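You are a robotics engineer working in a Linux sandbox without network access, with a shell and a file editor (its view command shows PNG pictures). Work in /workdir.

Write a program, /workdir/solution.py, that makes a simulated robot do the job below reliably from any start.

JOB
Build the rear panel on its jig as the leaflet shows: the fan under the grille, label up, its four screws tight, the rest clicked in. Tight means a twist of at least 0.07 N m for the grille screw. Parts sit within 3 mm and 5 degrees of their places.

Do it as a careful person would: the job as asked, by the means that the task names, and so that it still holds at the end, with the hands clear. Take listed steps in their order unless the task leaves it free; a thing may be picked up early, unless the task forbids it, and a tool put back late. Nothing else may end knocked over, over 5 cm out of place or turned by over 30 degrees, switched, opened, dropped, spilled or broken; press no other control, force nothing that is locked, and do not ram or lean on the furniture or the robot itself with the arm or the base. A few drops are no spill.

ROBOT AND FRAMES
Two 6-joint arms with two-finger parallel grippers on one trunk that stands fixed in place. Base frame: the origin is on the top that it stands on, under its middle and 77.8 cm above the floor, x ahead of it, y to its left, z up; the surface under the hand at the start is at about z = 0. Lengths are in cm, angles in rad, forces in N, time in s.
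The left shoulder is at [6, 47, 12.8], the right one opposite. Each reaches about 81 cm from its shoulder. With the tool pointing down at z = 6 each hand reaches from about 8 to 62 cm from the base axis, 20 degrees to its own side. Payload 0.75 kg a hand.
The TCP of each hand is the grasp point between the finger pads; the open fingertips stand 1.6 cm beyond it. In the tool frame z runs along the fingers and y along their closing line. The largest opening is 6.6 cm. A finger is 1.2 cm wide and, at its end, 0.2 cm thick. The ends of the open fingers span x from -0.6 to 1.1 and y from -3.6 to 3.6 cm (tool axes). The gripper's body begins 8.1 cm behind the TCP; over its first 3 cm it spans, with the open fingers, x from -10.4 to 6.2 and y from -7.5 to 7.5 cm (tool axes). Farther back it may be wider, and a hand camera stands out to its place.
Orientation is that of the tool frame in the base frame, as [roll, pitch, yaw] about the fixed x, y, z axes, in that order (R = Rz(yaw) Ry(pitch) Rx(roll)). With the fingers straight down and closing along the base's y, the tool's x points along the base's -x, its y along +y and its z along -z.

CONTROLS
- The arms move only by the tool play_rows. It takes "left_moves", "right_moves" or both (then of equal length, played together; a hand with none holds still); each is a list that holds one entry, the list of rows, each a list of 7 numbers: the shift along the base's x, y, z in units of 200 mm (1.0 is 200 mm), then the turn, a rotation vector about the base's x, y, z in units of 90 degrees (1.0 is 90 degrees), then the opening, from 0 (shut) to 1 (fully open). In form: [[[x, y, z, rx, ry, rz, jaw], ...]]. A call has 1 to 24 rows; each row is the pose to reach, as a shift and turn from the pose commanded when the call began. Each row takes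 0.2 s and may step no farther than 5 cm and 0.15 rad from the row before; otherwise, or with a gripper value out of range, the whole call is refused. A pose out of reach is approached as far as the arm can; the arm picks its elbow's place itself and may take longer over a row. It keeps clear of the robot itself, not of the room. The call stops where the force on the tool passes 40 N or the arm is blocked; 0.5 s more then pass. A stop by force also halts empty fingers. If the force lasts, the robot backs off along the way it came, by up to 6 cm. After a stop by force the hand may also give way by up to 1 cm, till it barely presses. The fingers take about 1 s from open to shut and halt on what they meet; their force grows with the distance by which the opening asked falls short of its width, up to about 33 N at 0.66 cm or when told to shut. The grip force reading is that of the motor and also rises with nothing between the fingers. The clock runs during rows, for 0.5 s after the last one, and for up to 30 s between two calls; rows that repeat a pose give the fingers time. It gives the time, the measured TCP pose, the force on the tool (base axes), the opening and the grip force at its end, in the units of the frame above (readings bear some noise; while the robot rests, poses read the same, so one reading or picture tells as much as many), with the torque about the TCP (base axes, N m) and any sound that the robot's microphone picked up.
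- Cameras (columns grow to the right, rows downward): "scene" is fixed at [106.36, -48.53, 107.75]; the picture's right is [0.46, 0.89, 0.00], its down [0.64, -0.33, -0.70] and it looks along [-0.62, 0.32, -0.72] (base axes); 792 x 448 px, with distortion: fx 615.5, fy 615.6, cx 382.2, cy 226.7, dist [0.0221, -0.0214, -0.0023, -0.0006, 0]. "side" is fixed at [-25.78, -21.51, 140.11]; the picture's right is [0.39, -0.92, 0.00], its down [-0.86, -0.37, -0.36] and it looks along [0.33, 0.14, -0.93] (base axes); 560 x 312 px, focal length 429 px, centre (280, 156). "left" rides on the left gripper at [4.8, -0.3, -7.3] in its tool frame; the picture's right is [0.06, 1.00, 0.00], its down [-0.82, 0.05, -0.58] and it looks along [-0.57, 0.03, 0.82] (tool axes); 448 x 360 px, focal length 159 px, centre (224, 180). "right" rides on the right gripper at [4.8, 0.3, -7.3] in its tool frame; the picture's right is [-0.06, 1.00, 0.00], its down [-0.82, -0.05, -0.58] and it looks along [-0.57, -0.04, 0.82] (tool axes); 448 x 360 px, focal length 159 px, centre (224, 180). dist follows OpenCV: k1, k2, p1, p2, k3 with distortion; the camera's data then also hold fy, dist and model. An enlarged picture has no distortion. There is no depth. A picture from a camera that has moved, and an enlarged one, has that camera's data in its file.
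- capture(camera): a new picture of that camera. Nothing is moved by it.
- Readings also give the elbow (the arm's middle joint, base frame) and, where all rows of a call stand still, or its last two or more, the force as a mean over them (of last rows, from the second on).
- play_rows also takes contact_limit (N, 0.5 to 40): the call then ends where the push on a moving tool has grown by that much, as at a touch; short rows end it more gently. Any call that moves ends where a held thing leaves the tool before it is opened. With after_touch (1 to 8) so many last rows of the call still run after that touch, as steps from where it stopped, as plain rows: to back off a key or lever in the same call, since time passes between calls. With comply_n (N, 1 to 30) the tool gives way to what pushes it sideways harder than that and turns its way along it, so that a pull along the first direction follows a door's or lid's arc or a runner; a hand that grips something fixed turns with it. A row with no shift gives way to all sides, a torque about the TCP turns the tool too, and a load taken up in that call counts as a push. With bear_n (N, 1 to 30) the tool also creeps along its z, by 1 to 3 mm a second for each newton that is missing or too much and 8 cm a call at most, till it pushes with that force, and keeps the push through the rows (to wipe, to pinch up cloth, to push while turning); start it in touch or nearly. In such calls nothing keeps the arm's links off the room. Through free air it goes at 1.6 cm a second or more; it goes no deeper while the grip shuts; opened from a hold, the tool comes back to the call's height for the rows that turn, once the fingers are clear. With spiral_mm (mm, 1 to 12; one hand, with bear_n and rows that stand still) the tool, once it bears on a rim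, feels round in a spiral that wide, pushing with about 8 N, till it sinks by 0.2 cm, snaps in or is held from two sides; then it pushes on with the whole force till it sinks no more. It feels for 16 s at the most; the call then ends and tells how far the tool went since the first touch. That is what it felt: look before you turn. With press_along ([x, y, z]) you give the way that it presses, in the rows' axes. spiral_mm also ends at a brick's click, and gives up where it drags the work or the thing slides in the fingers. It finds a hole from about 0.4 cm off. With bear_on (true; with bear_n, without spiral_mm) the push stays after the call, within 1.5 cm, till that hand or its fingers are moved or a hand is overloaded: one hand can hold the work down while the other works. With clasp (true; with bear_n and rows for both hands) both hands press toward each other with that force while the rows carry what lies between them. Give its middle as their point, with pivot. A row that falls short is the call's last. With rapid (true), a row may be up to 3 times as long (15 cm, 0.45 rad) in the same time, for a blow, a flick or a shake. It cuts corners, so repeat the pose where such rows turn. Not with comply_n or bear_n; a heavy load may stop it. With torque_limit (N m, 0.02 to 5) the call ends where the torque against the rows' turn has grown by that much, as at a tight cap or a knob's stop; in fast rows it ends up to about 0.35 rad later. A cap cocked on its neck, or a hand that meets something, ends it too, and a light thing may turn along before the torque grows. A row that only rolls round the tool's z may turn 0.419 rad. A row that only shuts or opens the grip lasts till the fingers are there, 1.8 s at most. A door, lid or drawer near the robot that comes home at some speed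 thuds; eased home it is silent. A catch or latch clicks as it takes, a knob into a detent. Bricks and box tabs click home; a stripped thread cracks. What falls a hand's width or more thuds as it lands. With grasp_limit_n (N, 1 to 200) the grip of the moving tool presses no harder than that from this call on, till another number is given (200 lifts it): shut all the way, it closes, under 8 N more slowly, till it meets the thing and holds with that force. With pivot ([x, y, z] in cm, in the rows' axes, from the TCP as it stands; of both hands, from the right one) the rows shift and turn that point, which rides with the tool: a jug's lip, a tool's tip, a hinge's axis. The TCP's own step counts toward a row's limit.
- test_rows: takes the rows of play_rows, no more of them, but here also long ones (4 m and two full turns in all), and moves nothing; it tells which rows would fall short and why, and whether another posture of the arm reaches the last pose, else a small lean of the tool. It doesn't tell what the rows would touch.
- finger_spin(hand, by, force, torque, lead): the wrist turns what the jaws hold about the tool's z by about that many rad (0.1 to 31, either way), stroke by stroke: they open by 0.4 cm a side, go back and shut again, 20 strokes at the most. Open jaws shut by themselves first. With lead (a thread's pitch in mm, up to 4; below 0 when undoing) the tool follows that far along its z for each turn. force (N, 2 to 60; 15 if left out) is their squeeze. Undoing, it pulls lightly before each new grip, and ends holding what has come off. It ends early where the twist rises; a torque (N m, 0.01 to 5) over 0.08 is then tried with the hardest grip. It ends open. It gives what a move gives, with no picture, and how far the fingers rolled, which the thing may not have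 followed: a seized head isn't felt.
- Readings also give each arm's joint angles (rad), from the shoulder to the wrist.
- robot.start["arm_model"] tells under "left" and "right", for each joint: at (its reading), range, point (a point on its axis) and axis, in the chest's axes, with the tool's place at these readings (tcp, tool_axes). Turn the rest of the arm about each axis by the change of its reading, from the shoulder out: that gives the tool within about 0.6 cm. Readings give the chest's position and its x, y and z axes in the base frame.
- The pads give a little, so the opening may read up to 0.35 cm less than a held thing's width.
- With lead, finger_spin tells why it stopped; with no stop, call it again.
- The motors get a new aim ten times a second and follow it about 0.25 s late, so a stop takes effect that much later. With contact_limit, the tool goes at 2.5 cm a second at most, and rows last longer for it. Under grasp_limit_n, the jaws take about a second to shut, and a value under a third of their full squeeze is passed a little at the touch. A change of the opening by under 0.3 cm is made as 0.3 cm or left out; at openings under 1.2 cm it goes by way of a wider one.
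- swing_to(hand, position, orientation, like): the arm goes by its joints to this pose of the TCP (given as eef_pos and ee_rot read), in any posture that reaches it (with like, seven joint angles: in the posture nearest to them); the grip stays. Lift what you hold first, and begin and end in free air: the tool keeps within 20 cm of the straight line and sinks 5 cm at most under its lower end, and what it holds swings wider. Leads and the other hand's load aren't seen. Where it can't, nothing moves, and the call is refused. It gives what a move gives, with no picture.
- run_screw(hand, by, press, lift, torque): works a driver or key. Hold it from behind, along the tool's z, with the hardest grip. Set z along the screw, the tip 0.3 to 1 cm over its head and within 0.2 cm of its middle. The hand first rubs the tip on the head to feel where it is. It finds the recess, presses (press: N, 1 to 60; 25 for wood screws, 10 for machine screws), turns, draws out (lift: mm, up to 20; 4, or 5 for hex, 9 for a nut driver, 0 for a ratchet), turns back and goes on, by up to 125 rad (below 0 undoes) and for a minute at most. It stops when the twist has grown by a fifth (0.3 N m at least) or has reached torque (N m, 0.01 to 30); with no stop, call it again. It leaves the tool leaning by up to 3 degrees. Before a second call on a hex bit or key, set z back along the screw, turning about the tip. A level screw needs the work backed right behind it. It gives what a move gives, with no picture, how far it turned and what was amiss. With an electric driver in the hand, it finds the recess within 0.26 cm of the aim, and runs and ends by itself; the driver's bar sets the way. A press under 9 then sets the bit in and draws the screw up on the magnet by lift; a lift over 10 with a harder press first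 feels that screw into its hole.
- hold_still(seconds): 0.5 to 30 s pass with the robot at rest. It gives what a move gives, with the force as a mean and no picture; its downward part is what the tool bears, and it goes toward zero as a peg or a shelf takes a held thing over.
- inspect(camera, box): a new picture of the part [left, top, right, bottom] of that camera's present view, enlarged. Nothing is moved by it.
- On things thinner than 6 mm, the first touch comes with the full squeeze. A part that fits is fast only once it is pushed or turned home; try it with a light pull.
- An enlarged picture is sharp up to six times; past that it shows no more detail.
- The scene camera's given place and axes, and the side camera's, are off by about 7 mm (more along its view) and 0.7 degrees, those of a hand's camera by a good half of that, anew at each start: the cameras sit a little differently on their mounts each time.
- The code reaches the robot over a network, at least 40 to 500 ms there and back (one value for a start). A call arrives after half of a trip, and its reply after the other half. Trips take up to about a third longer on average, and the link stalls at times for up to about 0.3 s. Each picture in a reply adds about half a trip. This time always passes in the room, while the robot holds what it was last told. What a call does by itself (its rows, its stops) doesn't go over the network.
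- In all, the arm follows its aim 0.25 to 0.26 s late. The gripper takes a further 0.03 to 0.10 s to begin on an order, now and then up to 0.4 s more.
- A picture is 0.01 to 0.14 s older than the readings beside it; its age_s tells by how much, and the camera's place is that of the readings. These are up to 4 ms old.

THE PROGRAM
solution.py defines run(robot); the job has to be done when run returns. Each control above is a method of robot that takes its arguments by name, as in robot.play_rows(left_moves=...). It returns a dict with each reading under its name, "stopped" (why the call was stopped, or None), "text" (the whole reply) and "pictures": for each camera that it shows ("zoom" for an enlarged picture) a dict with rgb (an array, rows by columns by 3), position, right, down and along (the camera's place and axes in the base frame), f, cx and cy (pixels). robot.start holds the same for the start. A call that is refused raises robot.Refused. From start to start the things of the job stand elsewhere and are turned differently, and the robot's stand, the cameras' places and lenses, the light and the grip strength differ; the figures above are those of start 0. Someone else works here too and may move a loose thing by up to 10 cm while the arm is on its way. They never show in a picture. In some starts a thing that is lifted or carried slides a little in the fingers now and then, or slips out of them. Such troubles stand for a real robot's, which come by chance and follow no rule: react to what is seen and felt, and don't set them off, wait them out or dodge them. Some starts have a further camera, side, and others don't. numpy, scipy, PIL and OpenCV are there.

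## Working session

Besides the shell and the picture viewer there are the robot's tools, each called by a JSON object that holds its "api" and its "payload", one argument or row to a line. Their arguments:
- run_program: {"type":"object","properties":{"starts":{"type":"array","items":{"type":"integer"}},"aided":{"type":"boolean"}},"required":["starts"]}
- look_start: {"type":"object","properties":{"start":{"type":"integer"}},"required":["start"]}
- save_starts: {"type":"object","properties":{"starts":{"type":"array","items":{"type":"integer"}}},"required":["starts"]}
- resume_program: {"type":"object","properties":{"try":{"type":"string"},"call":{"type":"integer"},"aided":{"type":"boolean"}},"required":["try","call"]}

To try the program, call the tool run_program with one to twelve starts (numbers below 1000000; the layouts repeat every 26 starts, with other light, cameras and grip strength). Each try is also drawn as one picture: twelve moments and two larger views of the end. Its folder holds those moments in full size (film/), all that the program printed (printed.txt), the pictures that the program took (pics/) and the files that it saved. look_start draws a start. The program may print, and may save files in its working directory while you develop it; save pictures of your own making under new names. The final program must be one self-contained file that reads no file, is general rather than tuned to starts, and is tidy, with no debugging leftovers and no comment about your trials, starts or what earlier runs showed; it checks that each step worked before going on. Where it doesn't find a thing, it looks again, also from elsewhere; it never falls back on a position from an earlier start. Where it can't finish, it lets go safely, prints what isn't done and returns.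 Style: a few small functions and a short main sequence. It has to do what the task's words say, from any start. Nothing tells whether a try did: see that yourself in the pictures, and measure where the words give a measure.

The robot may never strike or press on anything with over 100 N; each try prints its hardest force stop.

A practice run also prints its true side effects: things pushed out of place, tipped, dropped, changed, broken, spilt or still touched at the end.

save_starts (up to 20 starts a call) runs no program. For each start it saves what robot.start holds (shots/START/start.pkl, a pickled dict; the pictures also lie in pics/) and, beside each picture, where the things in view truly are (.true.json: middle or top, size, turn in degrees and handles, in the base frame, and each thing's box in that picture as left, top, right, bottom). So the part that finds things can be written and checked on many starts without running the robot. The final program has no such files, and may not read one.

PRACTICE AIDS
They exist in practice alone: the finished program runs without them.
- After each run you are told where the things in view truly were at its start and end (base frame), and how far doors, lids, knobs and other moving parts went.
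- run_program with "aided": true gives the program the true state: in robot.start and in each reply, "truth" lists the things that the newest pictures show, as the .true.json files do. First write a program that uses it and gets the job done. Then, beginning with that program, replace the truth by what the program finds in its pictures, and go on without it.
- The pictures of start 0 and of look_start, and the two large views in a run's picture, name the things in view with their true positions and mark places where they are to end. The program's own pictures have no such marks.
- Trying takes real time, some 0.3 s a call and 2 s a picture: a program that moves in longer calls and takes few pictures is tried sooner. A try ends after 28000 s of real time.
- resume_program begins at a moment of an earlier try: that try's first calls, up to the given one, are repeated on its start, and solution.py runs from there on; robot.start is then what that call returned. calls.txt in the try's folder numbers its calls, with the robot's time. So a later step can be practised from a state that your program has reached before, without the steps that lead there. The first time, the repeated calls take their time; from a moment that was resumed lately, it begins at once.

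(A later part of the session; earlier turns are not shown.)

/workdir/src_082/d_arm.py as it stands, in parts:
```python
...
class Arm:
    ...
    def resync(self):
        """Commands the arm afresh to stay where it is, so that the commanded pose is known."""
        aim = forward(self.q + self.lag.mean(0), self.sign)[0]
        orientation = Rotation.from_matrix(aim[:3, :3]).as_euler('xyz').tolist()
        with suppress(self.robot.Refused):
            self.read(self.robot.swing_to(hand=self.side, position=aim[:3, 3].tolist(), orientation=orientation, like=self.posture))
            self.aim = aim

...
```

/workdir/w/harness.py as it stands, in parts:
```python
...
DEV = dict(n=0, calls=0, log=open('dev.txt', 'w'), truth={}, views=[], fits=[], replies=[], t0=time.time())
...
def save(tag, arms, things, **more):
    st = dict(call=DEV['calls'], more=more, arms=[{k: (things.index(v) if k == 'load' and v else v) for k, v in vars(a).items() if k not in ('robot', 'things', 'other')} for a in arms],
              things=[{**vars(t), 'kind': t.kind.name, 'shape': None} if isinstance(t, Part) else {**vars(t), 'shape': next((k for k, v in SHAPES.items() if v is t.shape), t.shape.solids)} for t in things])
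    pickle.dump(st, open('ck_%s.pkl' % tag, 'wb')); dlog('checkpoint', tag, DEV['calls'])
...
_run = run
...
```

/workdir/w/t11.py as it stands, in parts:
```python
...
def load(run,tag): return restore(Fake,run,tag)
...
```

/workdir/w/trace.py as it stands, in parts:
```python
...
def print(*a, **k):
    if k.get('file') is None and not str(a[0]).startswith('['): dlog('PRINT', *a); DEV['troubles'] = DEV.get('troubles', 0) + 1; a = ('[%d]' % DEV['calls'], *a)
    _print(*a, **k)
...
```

View /workdir/w/m.png

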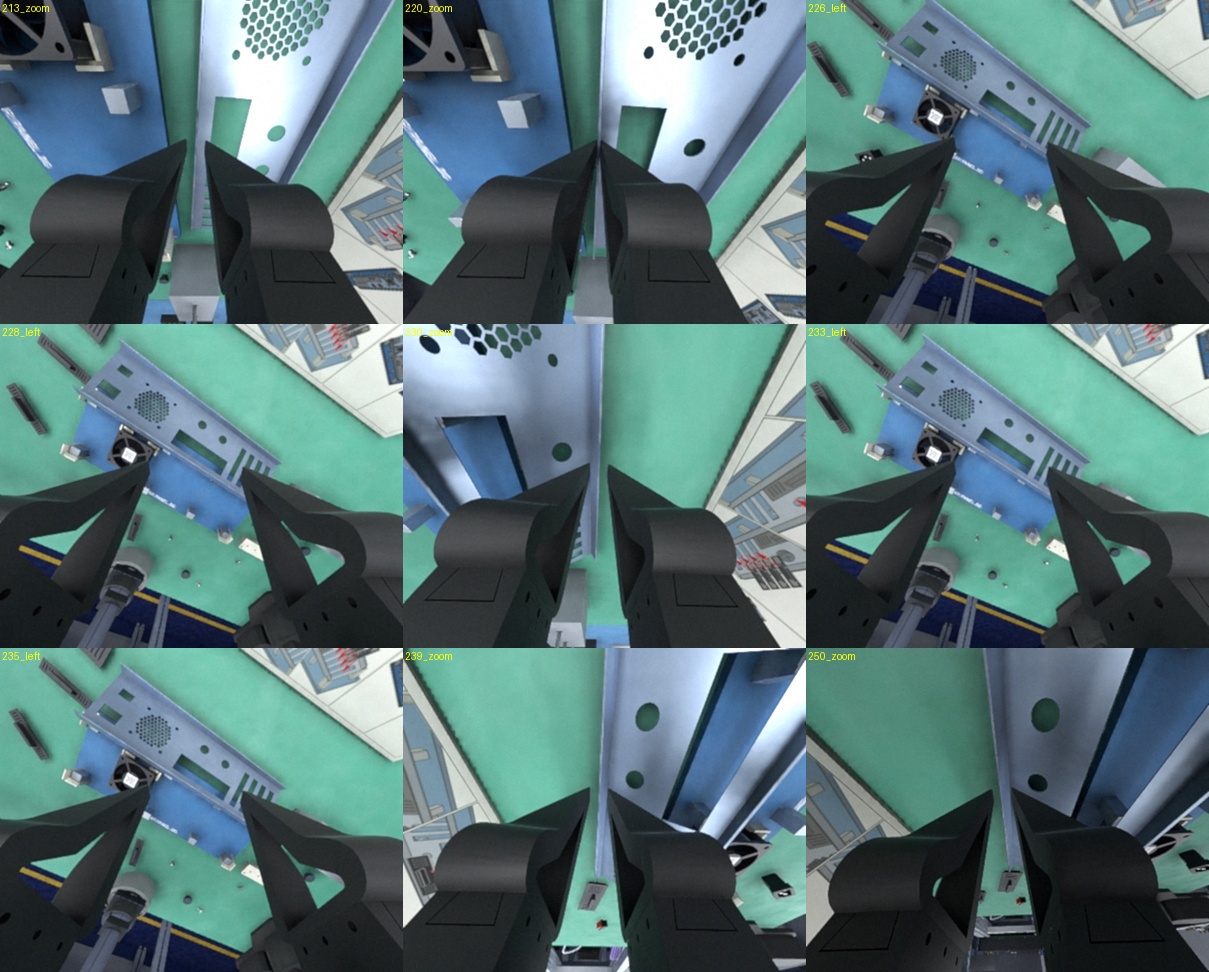

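```bash
cd /workdir; ls runs/082_start88/pics/*.png | tail -150 | xargs -n1 basename | sed 's/.png//;s/_zoom/z/;s/_left/L/;s/_right/R/' | tr '\n' ' '; echo; echo; ls runs/082_start90/pics/*.png | tail -230 | xargs -n1 basename | sed 's/.png//;s/_zoom/z/;s/_left/L/;s/_right/R/' | tr '\n' ' '; ls runs/082_start90/pics | wc -l;  ls runs/082_start90/film
```

```text
274z 275z 288z 291z 296z 304z 311z 314z 322z 326z 331z 332z 344z 347z 352z 361z 369z 372z 381z 386z 389z 390z 402z 405z 408z 420R 422z 425z 429z 440R 442z 445z 457R 459z 462z 476R 481z 485z 487z 489R 494z 498z 500R 504z 510z 512R 516z 519R 521R 523R 525R 532z 537R 541L 543L 545L 547L 549L 551L 553L 555L 557L 563R 565R 568R 570R 572R 574R 577R 580R 582z 584z 587z 589R 593z 596R 598R 600R 602R 606z 609R 614L 616L 618L 620L 622L 624L 626L 628L 630L 635R 637R 640R 642R 645R 647R 649R 651R 655z 659z 661z 663z 666R 671L 674L 676L 678L 681L 683L 685L 687L 689L 694R 696R 698R 700R 703R 706R 711R 713R 717z 719z 723z 726z 728z 731z 733z 735z 737R 740z 742z 747z 758L 760z 762z 766z 778L 783z 787z 789z 791z 802L 804z 807z 811z 824L 826z 829z 831z 833z 

1216z 1220z 1225z 1229L 1231z 1233z 1237z 1241z 1243z 1245L 1247L 1249L 124R 1252L 1255L 1257L 1262R 1264R 1269z 126R 1273z 1277z 1279z 1281z 1283z 1285z 1287z 1289L 128R 1291L 1293L 1295L 1297L 1299L 1301L 1303L 1305L 1307L 1309L 130R 1314R 1316R 1319R 1321R 1323R 1325R 1328R 1331R 1335z 1339z 133R 1341z 1345z 1347z 1349L 1351L 1353L 1355L 1357L 1359L 1361L 1364L 1366L 1368L 136R 1370L 1374R 1376R 1378R 1381R 1384R 1387R 1389R 1391R 1395z 1397z 139R 1401z 1403z 1405z 1407z 1409z 1413L 1415z 1417z 1421z 1425z 1427z 1429L 142R 1432L 1434L 1436L 1438L 1440L 1444R 1446R 1450z 1452z 1456z 1459z 145R 1461z 1466z 1468z 1470L 1472L 1474L 1476L 1478L 1480L 1482L 1484L 1486L 1488L 1490L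 1496R 1498R 1500R 1502R 1504R 1506R 1508R 150z 1510R 1514z 1518z 1522z 1524z 1526L 1528L 1530L 1532L 1534L 1536L 1538L 153z 1541L 1543L 1545L 1547L 1552R 1554R 1557R 1559R 155z 1562R 1564R 1566R 1569R 1574z 1579z 157z 1581z 1586z 1590z 1592z 160z 162z 164z 166z 170z 175z 179z 181z 184z 186z 188z 190z 198z 205z 211z 222z 229z 231z 246z 249z 251z 252z 258z 262z 276z 278z 282z 290z 292z 302z 308z 313z 325z 329z 331z 332z 337z 347z 355z 365z 375z 378z 384z 391z 397z 400z 409z 414z 417z 418z 433z 436z 439z 451z 454z 457z 458z 466z 469z 473z 482z 485z 489z 490z 504z 507z 512z 645z 647z 771z 773z 897z 899z 672
00_0s.png
01_76s.png
02_132s.png
03_283s.png
04_559s.png
05_869s.png
06_1075s.png
07_1472s.png
08_2024s.png
09_2628s.png
10_2912s.png
11_3332s.png
```

View /workdir/runs/082_start88/film.png

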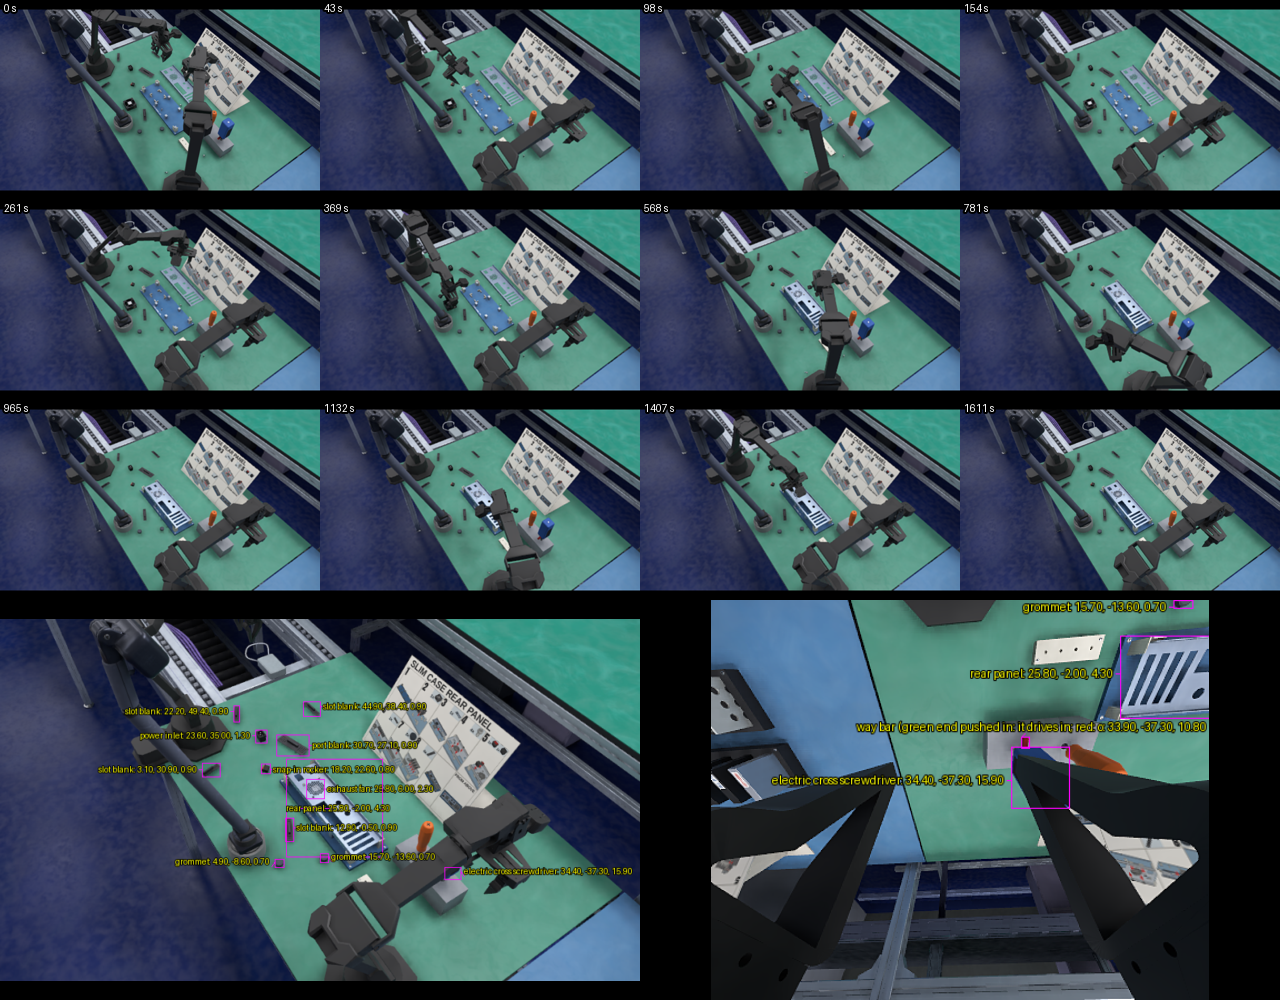

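```bash
cd /workdir; cat > w/fp.py <<'EOF'
"""fp.py COLS SCALE RUN n n n... : montage of a final run's own pictures, upright, labelled with the camera's place"""
import sys, glob, json, cv2, numpy as np
from PIL import Image
cols, k, run = int(sys.argv[1]), float(sys.argv[2]), sys.argv[3]; ims = []
F = sorted(glob.glob('/workdir/runs/%s/pics/*.png' % run), key=lambda f: int(f.split('/')[-1].split('_')[0]))
for a in sys.argv[4:]:
    lo, hi = (a.split('-') * 2)[:2]
    for f in F:
        n = int(f.split('/')[-1].split('_')[0])
        if int(lo) <= n <= int(hi):
            j = json.load(open(f[:-3] + 'json')); im = np.array(Image.open(f).convert('RGB'))[::-1, ::-1]
            im = cv2.resize((255 * (im / 255.) ** .75).astype(np.uint8), None, fx=k, fy=k, interpolation=cv2.INTER_AREA)
            cv2.putText(im, '%d %s' % (n, np.round(j['position']).astype(int).tolist()), (2, 12), 0, .45, (255, 255, 0), 1); ims.append(im)
H = max(i.shape[0] for i in ims); W = max(i.shape[1] for i in ims); o = np.zeros((H * ((len(ims) + cols - 1) // cols), W * cols, 3), np.uint8)
for j, i in enumerate(ims): o[j // cols * H:j // cols * H + i.shape[0], j % cols * W:j % cols * W + i.shape[1]] = i
Image.fromarray(o).save('/workdir/w/m.png'); print(len(ims))
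EOF
python w/fp.py 5 0.6 082_start88 402-532
```

```text
30
```

View /workdir/w/m.png

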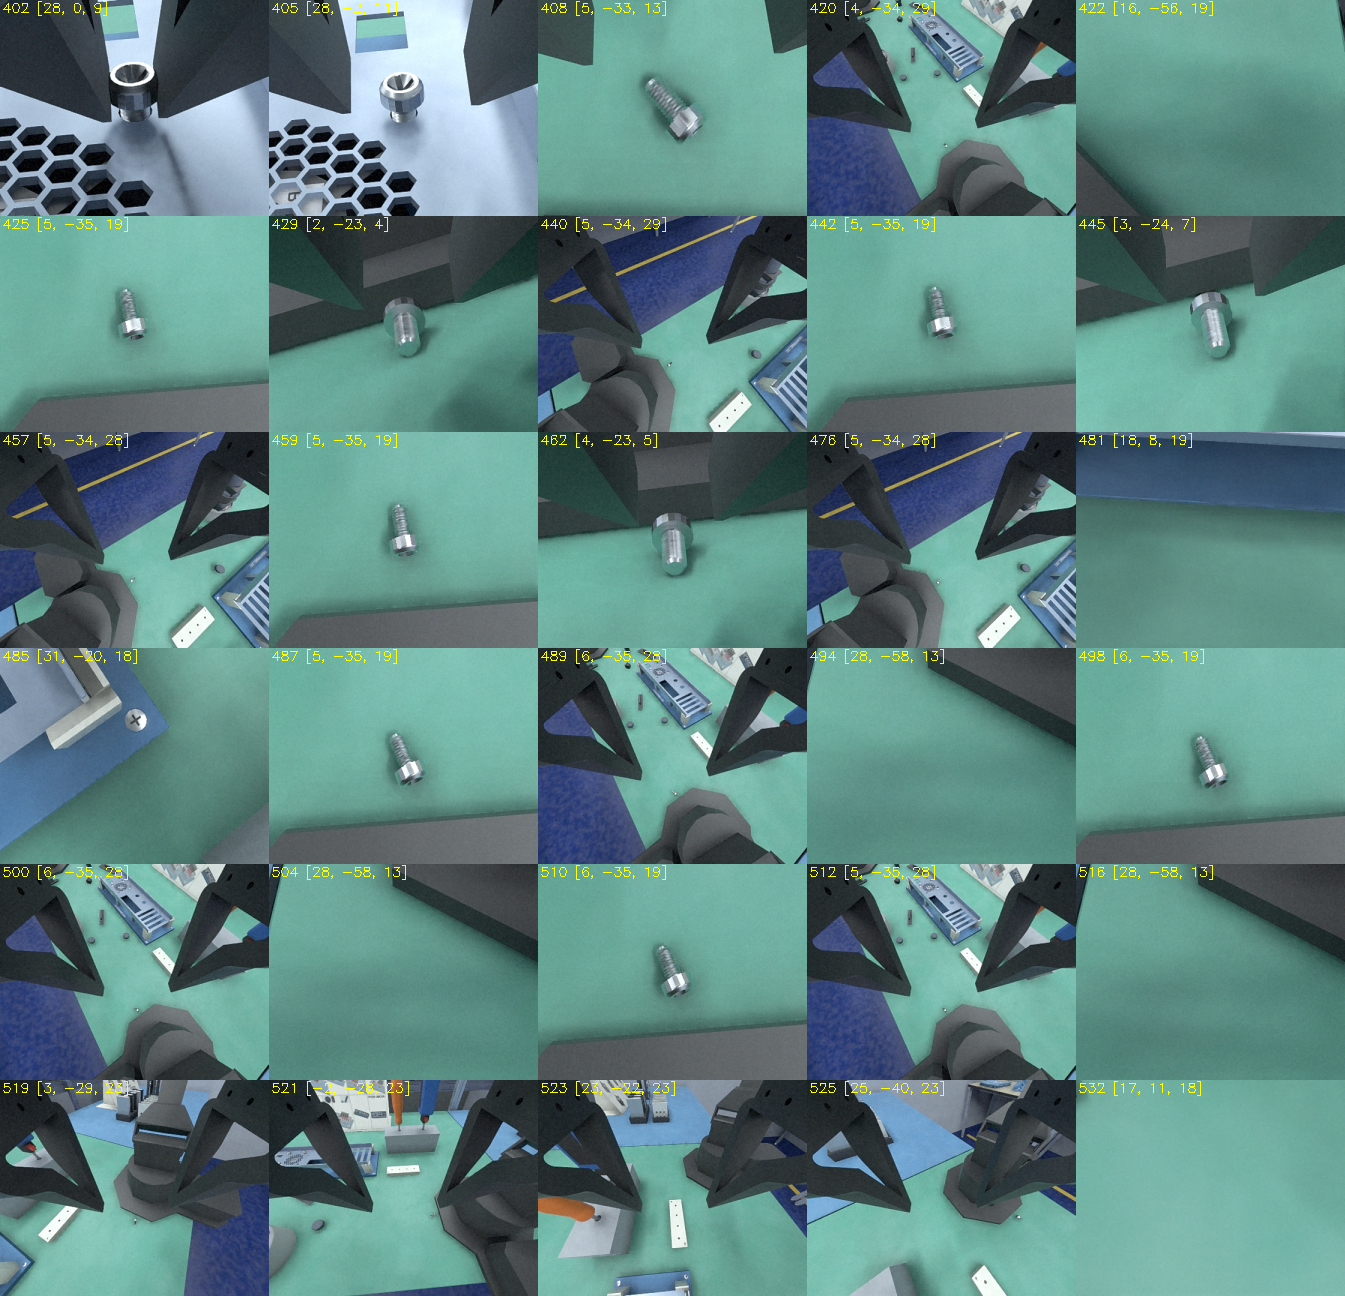

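```bash
cd /workdir; ls runs/082_start90/pics/*.png | xargs -n1 basename | sed 's/.png//;s/_zoom/z/;s/_left/L/;s/_right/R/' | sort -n | awk '$1+0>880 && $1+0<1150' | tr '\n' ' '; python w/fp.py 5 0.6 082_start90 1000-1100
```

```text
897z 899z 1018z 1022z 1033z 1050z 1053L 1055z 1057L 1059L 1061L 1063L 1065L 1067L 1069L 1071z 1076z 1078z 1082z 1084z 1086z 1088L 1090L 1092L 1094L 1096L 1098L 1100L 1102L 1104L 1106L 1108L 1114R 1116R 1119R 1121R 1123R 1125R 1129R 1132R 1136z 1140z 1144z 1146z 1148L 26
```

View /workdir/w/m.png

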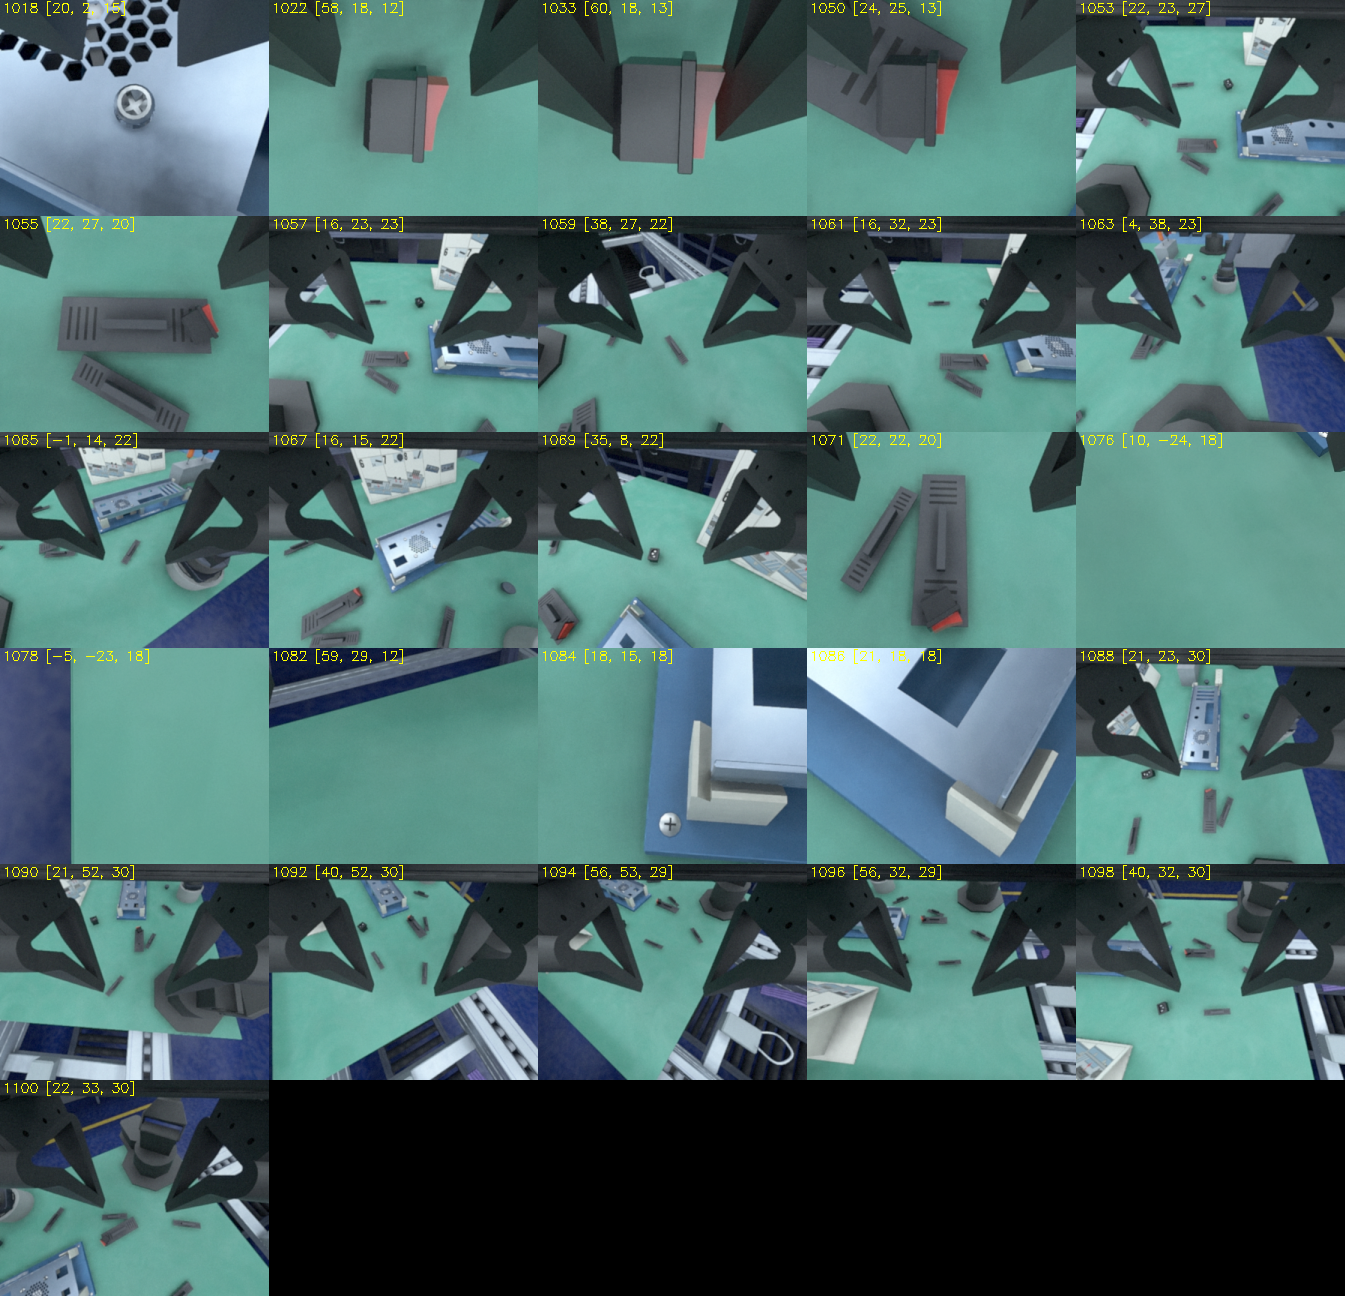

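```bash
cd /workdir
cat > exp/few.py <<'EOF'
def experiment(robot):
    DEV['limit'] = 4; DEV['until'] = 'tighten'
    _run(robot)
EOF
./build.sh exp/few.py; cat src/b_vision.py
```

```text
1892 solution.py


# ---------------------------------------------------------------- shapes and pictures

NEAREST = 2.0                                        # nothing nearer to a camera is drawn


def rect(length, width, z, x=0, y=0):
    return np.array([[x + a * length / 2, y + b * width / 2, z] for a, b in ((-1, -1), (1, -1), (1, 1), (-1, 1))])


def ring(diameter, z, x=0, y=0, corners=20):
    a = np.arange(corners) * 2 * np.pi / corners + 0.01
    return np.c_[x + diameter / 2 * np.cos(a), y + diameter / 2 * np.sin(a), np.full(corners, z)]


def box(length, width, low, high, x=0, y=0):
    return np.vstack([rect(length, width, low, x, y), rect(length, width, high, x, y)])


def rounded(length, width, radius, low, high):
    return np.vstack([box(length - 2 * radius * (1 - np.cos(a)), width - 2 * radius * (1 - np.sin(a)), low, high)
                      for a in np.radians([0, 30, 60, 90])])


def plug(length, width, low, high, chamfer):
    return np.vstack([rect(length - 2 * chamfer, width - 2 * chamfer, low), box(length, width, low + chamfer, high)])


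def lathe(*rings):
    return np.vstack([ring(diameter, z) for diameter, z in rings])


class Shape:
    """Convex solids, marks (anticlockwise outlines on upward faces), and sheets with holes.

    A sheet is a box with the outlines of the holes through it; it hides nothing.
    """

    def __init__(self, solids, marks=(), sheet=None, holes=()):
        self.solids = list(solids) + ([] if sheet is None else [sheet])
        self.points, self.opaque = np.vstack(self.solids), len(solids)
        self.faces, edges = [], []
        for solid in self.solids:
            hull = ConvexHull(solid)
            self.faces.append(np.unique(hull.equations.round(5), axis=0))
            for (i, corner), j in np.ndenumerate(hull.neighbors):
                a, b = hull.equations[[i, j], :3]
                if j > i and a @ b < 0.9999:
                    edges.append((*solid[np.delete(hull.simplices[i], corner)], a, b, a @ b < 0.8))
        rims = [(mark, Z, True) for mark in marks] + [(hole, Z, False) for hole in holes]
        rims += [(hole * (1, 1, 0), -Z, False) for hole in holes]
        for rim, face, sharp in rims:
            for a, b in zip(rim, np.roll(rim, -1, 0)):
                edges.append((a, b, face, np.cross(Z, b - a), sharp))
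        self.starts, self.ends, *self.sides, self.sharp = map(np.array, zip(*edges))
        self.middle = (self.points.min(0) + self.points.max(0)) / 2
        self.radius = norm(self.points - self.middle, axis=1).max()

    def distance(self, points):
        return np.min([(points @ faces[:, :3].T + faces[:, 3]).max(-1) for faces in self.faces], 0)

    def hides(self, eye, points, margin=-0.01):
        hidden = np.zeros(len(points), bool)
        for faces in self.faces[:self.opaque]:
            a, b = points @ faces[:, :3].T + faces[:, 3] - margin, faces[:, :3] @ eye + faces[:, 3] - margin
            cut = a / (a - b + 1e-12)
            enter, leave = np.where((a > 0) & (b <= 0), cut, 0), np.where((a <= 0) & (b > 0), cut, 1)
            hidden |= (enter.max(1) < leave.min(1)) & ~((a > 0) & (b > 0)).any(1)
        return hidden

    def visible_edges(self, view, T, spacing=4):
        """Points every few pixels along the outlines and creases in view, and their directions."""
        eye = apply(inv(T), view.T[:3, 3])
        start, run = self.starts, self.ends - self.starts
        sight = eye - start - run / 2
        facing = ((np.array(self.sides) * sight).sum(-1) > 0).sum(0)
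        count = norm(np.cross(run, sight), axis=1) / (sight ** 2).sum(1) * view.f / spacing
        count = np.minimum(count, 600) * ((facing == 1) | (facing == 2) & self.sharp)
        ends = np.r_[0, np.cumsum(count)]
        marks = np.arange(0.5, ends[-1])
        edge = np.searchsorted(ends, marks) - 1
        points = start[edge] + run[edge] * ((marks - ends[edge]) / count[edge])[:, None]
        keep = np.flatnonzero(view.sees(apply(T, points)))
        keep = keep[~self.hides(eye, points[keep])]
        return points[keep], run[edge[keep]]


class View:
    """A picture, its camera's pose, the (shape, pose) pairs that block its sight, and the ball that is heeded in it."""

    def __init__(self, picture, T, blockers=()):
        self.rgb, self.f, self.T, self.blockers = picture['rgb'], picture['f'], T, list(blockers)
        self.centre, self.scope = np.array([picture['cx'], picture['cy']]) - 0.5, (0, np.inf)
        self.smooth, self.edges = cv2.GaussianBlur(self.rgb.astype(np.float32), (0, 0), 0.8), None

    def project(self, points):
        local = apply(inv(self.T), points)
        return local[..., :2] / np.maximum(local[..., 2:], 1e-3) * self.f + self.centre

    def on_level(self, pixels, z):
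        rays = np.insert((np.asarray(pixels, float) - self.centre) / self.f, 2, 1, -1) @ self.T[:3, :3].T
        return self.T[:3, 3] + rays * (z - self.T[2, 3]) / np.minimum(rays[..., 2:], -1e-3)

    def sees(self, points):
        pixels = self.project(points)
        seen = (pixels > 3).all(1) & (pixels < np.array(self.rgb.shape[1::-1]) - 4).all(1)
        seen &= norm(points - self.scope[0], axis=1) < self.scope[1]
        for shape, T in self.blockers:
            seen[seen] = ~shape.hides(apply(inv(T), self.T[:3, 3]), apply(inv(T), points[seen]), 0.07)
        return seen

    def silhouette(self, solids, T):
        mask = np.zeros(self.rgb.shape[:2], np.uint8)
        for solid in solids:
            corners = apply(inv(self.T) @ T, solid)
            front, back = corners[corners[:, 2] > NEAREST], corners[corners[:, 2] <= NEAREST, None]
            cuts = front + (back - front) * (front[:, 2:] - NEAREST) / (front[:, 2:] - back[..., 2:])
            if len(front):
                pixels = self.project(apply(self.T, np.vstack([front, *cuts])))
                cv2.fillConvexPoly(mask, cv2.convexHull((pixels * 16).astype(np.int32)), 1, shift=4)
        return mask

    def foreign(self):
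        """The pixels that show neither the green bench nor the blue plate of the jig."""
        red, green, blue = np.moveaxis(self.smooth, -1, 0)
        tint, light = (green - red) / (green + red + 20), np.maximum(green, blue)
        ground = tint > max(np.percentile(tint, 85), 0.18) - 0.095
        return ~ground | (light < 0.35 * np.median(np.r_[light[ground], 0]))

    def colours(self, pixels):
        u, v = np.moveaxis(pixels.astype(np.float32), -1, 0)
        return cv2.remap(self.smooth, u, v, cv2.INTER_CUBIC, borderMode=cv2.BORDER_REPLICATE)

    def edginess(self, pixels, along):
        """How clearly an edge runs near each pixel in the direction given for it, from 0 to 1."""
        if self.edges is None:
            down, right = np.gradient(self.smooth, axis=(0, 1))
            slopes = [norm(down * np.cos(a) - right * np.sin(a), axis=2) for a in np.arange(8) * np.pi / 8]
            clear = np.clip((2 * np.array(slopes) - np.roll(slopes, 4, 0) - 3) / 10, 0, 1)
            self.edges = np.array([cv2.GaussianBlur(cv2.dilate(e, np.ones((3, 3))), (0, 0), 2) for e in clear])
        u, v = np.moveaxis(np.clip(pixels, 0, np.array(self.rgb.shape[1::-1]) - 1).round().astype(int), -1, 0)
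        return self.edges[(np.arctan2(along[:, 1], along[:, 0]) * 8 / np.pi).round().astype(int) % 8, v, u]

    def find_edges(self, points, directions, reach):
        """Looks across each model edge for the picture's edge: its pixel, normal and weight."""
        pixels = self.project(points)
        along = self.project(points + 1e-3 * directions) - pixels
        along /= norm(along, axis=1)[:, None] + 1e-12
        across = along[:, ::-1] * (1, -1)
        steps = np.arange(-reach - 1.5, reach + 1.6, 0.5)
        lines = pixels[:, None] + steps[:, None] * across[:, None]
        profile = sum(self.colours(lines + side * along[:, None]) for side in (-1.3, 0, 1.3)) / 3
        slope = norm(profile[:, 2:] - profile[:, :-2], axis=2)
        left, mid, right, steps = slope[:, :-2], slope[:, 1:-1], slope[:, 2:], steps[2:-2]
        merit = ((mid > left) & (mid >= right)) * np.sqrt(mid) * np.exp(-0.7 * (steps / reach) ** 2)
        best = np.arange(len(points)), merit.argmax(1)
        weight = np.clip((mid[best] - 3) / 10, 0, 1) * (merit[best] > 0)
        peak = 0.25 * (left - right)[best] / np.minimum((left - 2 * mid + right)[best], -1e-6)
        return pixels + (steps[best[1]] + np.clip(peak, -0.5, 0.5))[:, None] * across, across, weight

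    def slopes(self, points, across, origin):
        """How far the points move across their edges, in pixels, for a nudge about origin."""
        local = apply(inv(self.T), points)
        pull = np.c_[across, -(across * local[:, :2]).sum(1) / local[:, 2]] * self.f / local[:, 2:]
        pull = pull @ self.T[:3, :3].T
        return np.c_[pull, np.cross(points - origin, pull)]


class Fit:
    """The pose of a shape, refined till its edges lie on those in the view.

    spread is how far the guess may be off, as a nudge of the frame axes. share is the part of the shape's
    edges that was found, crosswise that of the edges across its length, snug the part that fits closely, and
    weight what the view tells of the pose. strain counts against a pose that is far from the guess.
    """

    def __init__(self, view, shape, guess, spread, reaches, axes=None, start=None):
        prior = inv(nudges(guess, spread, axes))
        prior, self.weight = prior.T @ prior, np.zeros((6, 6))
        self.share = self.crosswise = self.snug = 0.0
        self.T = guess if start is None else start
        for reach in reaches:
            points, directions = shape.visible_edges(view, self.T)
            if not len(points):
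                break
            pixels, across, found = view.find_edges(apply(self.T, points), directions @ self.T[:3, :3].T, reach)
            for _ in range(3):
                miss = ((pixels - view.project(apply(self.T, points))) * across).sum(1)
                slopes = view.slopes(apply(self.T, points), across, self.T[:3, 3])
                weighted = slopes.T * found / (1 + (3 * miss / reach) ** 2) / 4
                self.weight, self.share = weighted @ slopes, np.mean(found * (abs(miss) < 1.5))
                self.crosswise = np.average(found * (abs(miss) < 1.5), weights=1.01 - (directions[:, 0] / norm(directions, axis=1)) ** 2)
                self.snug = np.mean(found / (1 + (miss / 0.6) ** 2))
                pull = weighted @ miss - prior @ between(guess, self.T)
                self.T = nudge(self.T, np.linalg.solve(self.weight + prior, pull))
        self.strain = 0.006 * between(guess, self.T) @ prior @ between(guess, self.T)


def nudges(T, spread, axes):
    """As columns, the nudges of T that come of nudging the frame axes by each part of the spread."""
    axes = pose(T[:3, 3]) if axes is None else axes
    R = axes[:3, :3]
    return np.block([[R, np.cross(R.T, T[:3, 3] - axes[:3, 3]).T], [0 * R, R]]) * spread


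def seek(view, shape, guess, spread, axes=None):
    """The best fit from the likeliest of many poses scattered round the guess."""
    points, directions = shape.visible_edges(view, guess, 7)
    steps = np.random.default_rng(0).normal(size=(1500, 6)) @ nudges(guess, spread, axes).T
    if len(points):
        points, directions = apply(guess, points), directions @ guess[:3, :3].T
        moved = points + steps[:, None, :3] + np.cross(steps[:, None, 3:], points - guess[:3, 3])
        along = view.project(points + 1e-3 * directions) - view.project(points)
        steps = steps[np.argsort(-view.edginess(view.project(moved), along).mean(1))]
    starts = [guess] + [nudge(guess, step) for step in steps[:4]]
    fits = [Fit(view, shape, guess, spread, (7, 5, 3, 3), axes, start) for start in starts]
    return max(fits + [Fit(view, shape, guess, spread, (3, 3), axes)], key=lambda fit: fit.share - fit.strain)
```

{"api": "run_program", "payload": {
  "starts": [83,88],
  "aided": true
}}

```text
start 83: the program ran to its end; ended at 751 s after 386 calls; force stops 0; side effects: none; picture: runs/083_start83/film.png
truly, at the start (base frame, cm): exhaust fan middle [29.9, 38.7, 1.3], turned -150.0 degrees; rear panel middle [39.8, 2.8, 0.8], turned -93.0 degrees; grille screw middle [14.8, -22.4, 0.4], turned 128.0 degrees; grille screw middle [12.2, -4.1, 0.4], turned 27.0 degrees; grille screw middle [2.3, -18.2, 0.4], turned 84.0 degrees; grille screw middle [25.7, -18.8, 0.4], turned -121.0 degrees; power inlet middle [11.5, 19.2, 1.3], turned -43.0 degrees; snap-in rocker middle [37.5, 40.1, 0.8], turned 69.0 degrees; port blank middle [40.1, 27.3, 0.9], turned -101.0 degrees; grommet middle [26.9, -34.0, 0.7], turned -10.0 degrees; grommet middle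 [4.3, -13.1, 0.7], turned -69.0 degrees; slot blank middle [22.2, 29.3, 0.9], turned -39.0 degrees; slot blank middle [32.6, 26.0, 0.9], turned -10.0 degrees; slot blank middle [10.1, 4.2, 0.9], turned 99.0 degrees; slot blank middle [47.1, 35.9, 0.9], turned -14.0 degrees; cross screwdriver middle [34.5, -23.6, 10.1], turned -90.0 degrees
truly, at the end (base frame, cm): exhaust fan middle [25.8, 11.0, 2.3], turned -90.0 degrees; rear panel middle [25.8, 3.0, 4.3], turned -90.0 degrees; grille screw middle [28.3, 13.5, 3.8], turned -19.0 degrees; grille screw middle [28.3, 8.5, 3.8], turned -152.0 degrees; grille screw middle [23.3, 8.5, 3.8], turned -54.0 degrees; grille screw middle [23.3, 13.5, 3.8], turned -88.0 degrees; power inlet middle [11.5, 19.2, 1.3], turned -43.0 degrees; snap-in rocker middle [37.5, 40.1, 0.8], turned 69.0 degrees; port blank middle [40.1, 27.3, 0.9], turned -101.0 degrees; grommet middle [26.9, -34.0, 0.7], turned -10.0 degrees; grommet middle [4.3, -13.1, 0.7], turned -69.0 degrees; slot blank middle [22.2, 29.3, 0.9], turned -39.0 degrees; slot blank middle [32.6, 26.0, 0.9], turned -10.0 degrees; slot blank middle [10.1, 4.2, 0.9], turned 99.0 degrees; slot blank middle [47.1, 35.9, 0.9], turned -14.0 degrees; exhaust fan rotor middle [25.8, 11.0, 2.2], turned to -0.0 degrees (shut 0.0, open 360.0)
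truly, parts that move: exhaust fan rotor turns from 0 (shut) to 360 (open) degrees: 0 at the start, -0.4 to 0.1 on the way, -0 at the end; way bar (green end pushed in: it drives in; red: o slides from -5 (shut) to 5 (open) mm: 5 at the start, 5 to 5 on the way, 5 at the end; electric cross screwdriver shaft turns from 0 (shut) to 360 (open) degrees: 0 at the start, 0 to 0 on the way, 0 at the end
[386] enough
[386] real 319 s, 386 calls

start 88: the program ran to its end; ended at 816 s after 465 calls; force stops 0; side effects: none; picture: runs/083_start88/film.png
truly, at the start (base frame, cm): exhaust fan middle [9.2, 9.7, 1.3], turned -4.0 degrees; rear panel middle [43.2, 6.9, 0.8], turned -91.0 degrees; grille screw middle [33.7, -6.0, 0.4], turned 163.0 degrees; grille screw middle [24.7, -37.5, 0.4], turned -147.0 degrees; grille screw middle [22.3, -3.3, 1.4], turned -142.0 degrees; grille screw middle [4.3, -34.5, 0.4], turned 136.0 degrees; power inlet middle [23.6, 35.0, 1.3], turned 88.0 degrees; snap-in rocker middle [18.2, 22.6, 0.8], turned -137.0 degrees; port blank middle [30.7, 27.1, 0.9], turned -73.0 degrees; grommet middle [4.9, -8.6, 0.7], turned 150.0 degrees; grommet middle [15.7, -13.6, 0.7], turned 123.0 degrees; slot blank middle [44.9, 38.4, 0.9], turned -176.0 degrees; slot blank middle [12.9, -0.5, 0.9], turned 152.0 degrees; slot blank middle [22.2, 49.4, 0.9], turned 151.0 degrees; slot blank middle [3.1, 30.9, 0.9], turned 103.0 degrees; cross screwdriver middle [34.5, -28.6, 10.1], turned -90.0 degrees
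truly, at the end (base frame, cm): exhaust fan middle [25.8, 6.0, 2.3], turned -90.0 degrees; rear panel middle [25.8, -2.0, 4.3], turned -90.0 degrees; grille screw middle [28.3, 3.5, 3.8], turned 57.0 degrees; grille screw middle [28.3, 8.5, 3.8], turned -135.0 degrees; grille screw middle [23.3, 3.5, 3.8], turned 115.0 degrees; power inlet middle [23.6, 35.0, 1.3], turned 88.0 degrees; snap-in rocker middle [18.2, 22.6, 0.8], turned -137.0 degrees; port blank middle [30.7, 27.1, 0.9], turned -73.0 degrees; grommet middle [4.9, -8.6, 0.7], turned 150.0 degrees; grommet middle [15.7, -13.6, 0.7], turned 123.0 degrees; slot blank middle [44.9, 38.4, 0.9], turned -176.0 degrees; slot blank middle [12.9, -0.5, 0.9], turned 152.0 degrees; slot blank middle [22.2, 49.4, 0.9], turned 151.0 degrees; slot blank middle [3.1, 30.9, 0.9], turned 103.0 degrees; exhaust fan rotor middle [25.8, 6.0, 2.2], turned to -0.1 degrees (shut 0.0, open 360.0); cross screwdriver middle [34.5, -28.6, 10.1], turned -90.0 degrees
truly, parts that move: way bar (green end pushed in: it drives in; red: o slides from -5 (shut) to 5 (open) mm: 5 at the start, 5 to 5 on the way, 5 at the end; exhaust fan rotor turns from 0 (shut) to 360 (open) degrees: 0 at the start, -0.1 to 0.1 on the way, -0.1 at the end; electric cross screwdriver shaft turns from 0 (shut) to 360 (open) degrees: 0 at the start, 0 to 0 on the way, 0 at the end
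[392] fit screw 4: the screw is not where it was
[417] fit screw 4: the screw is not where it was
[465] enough
[465] real 366 s, 465 calls
```

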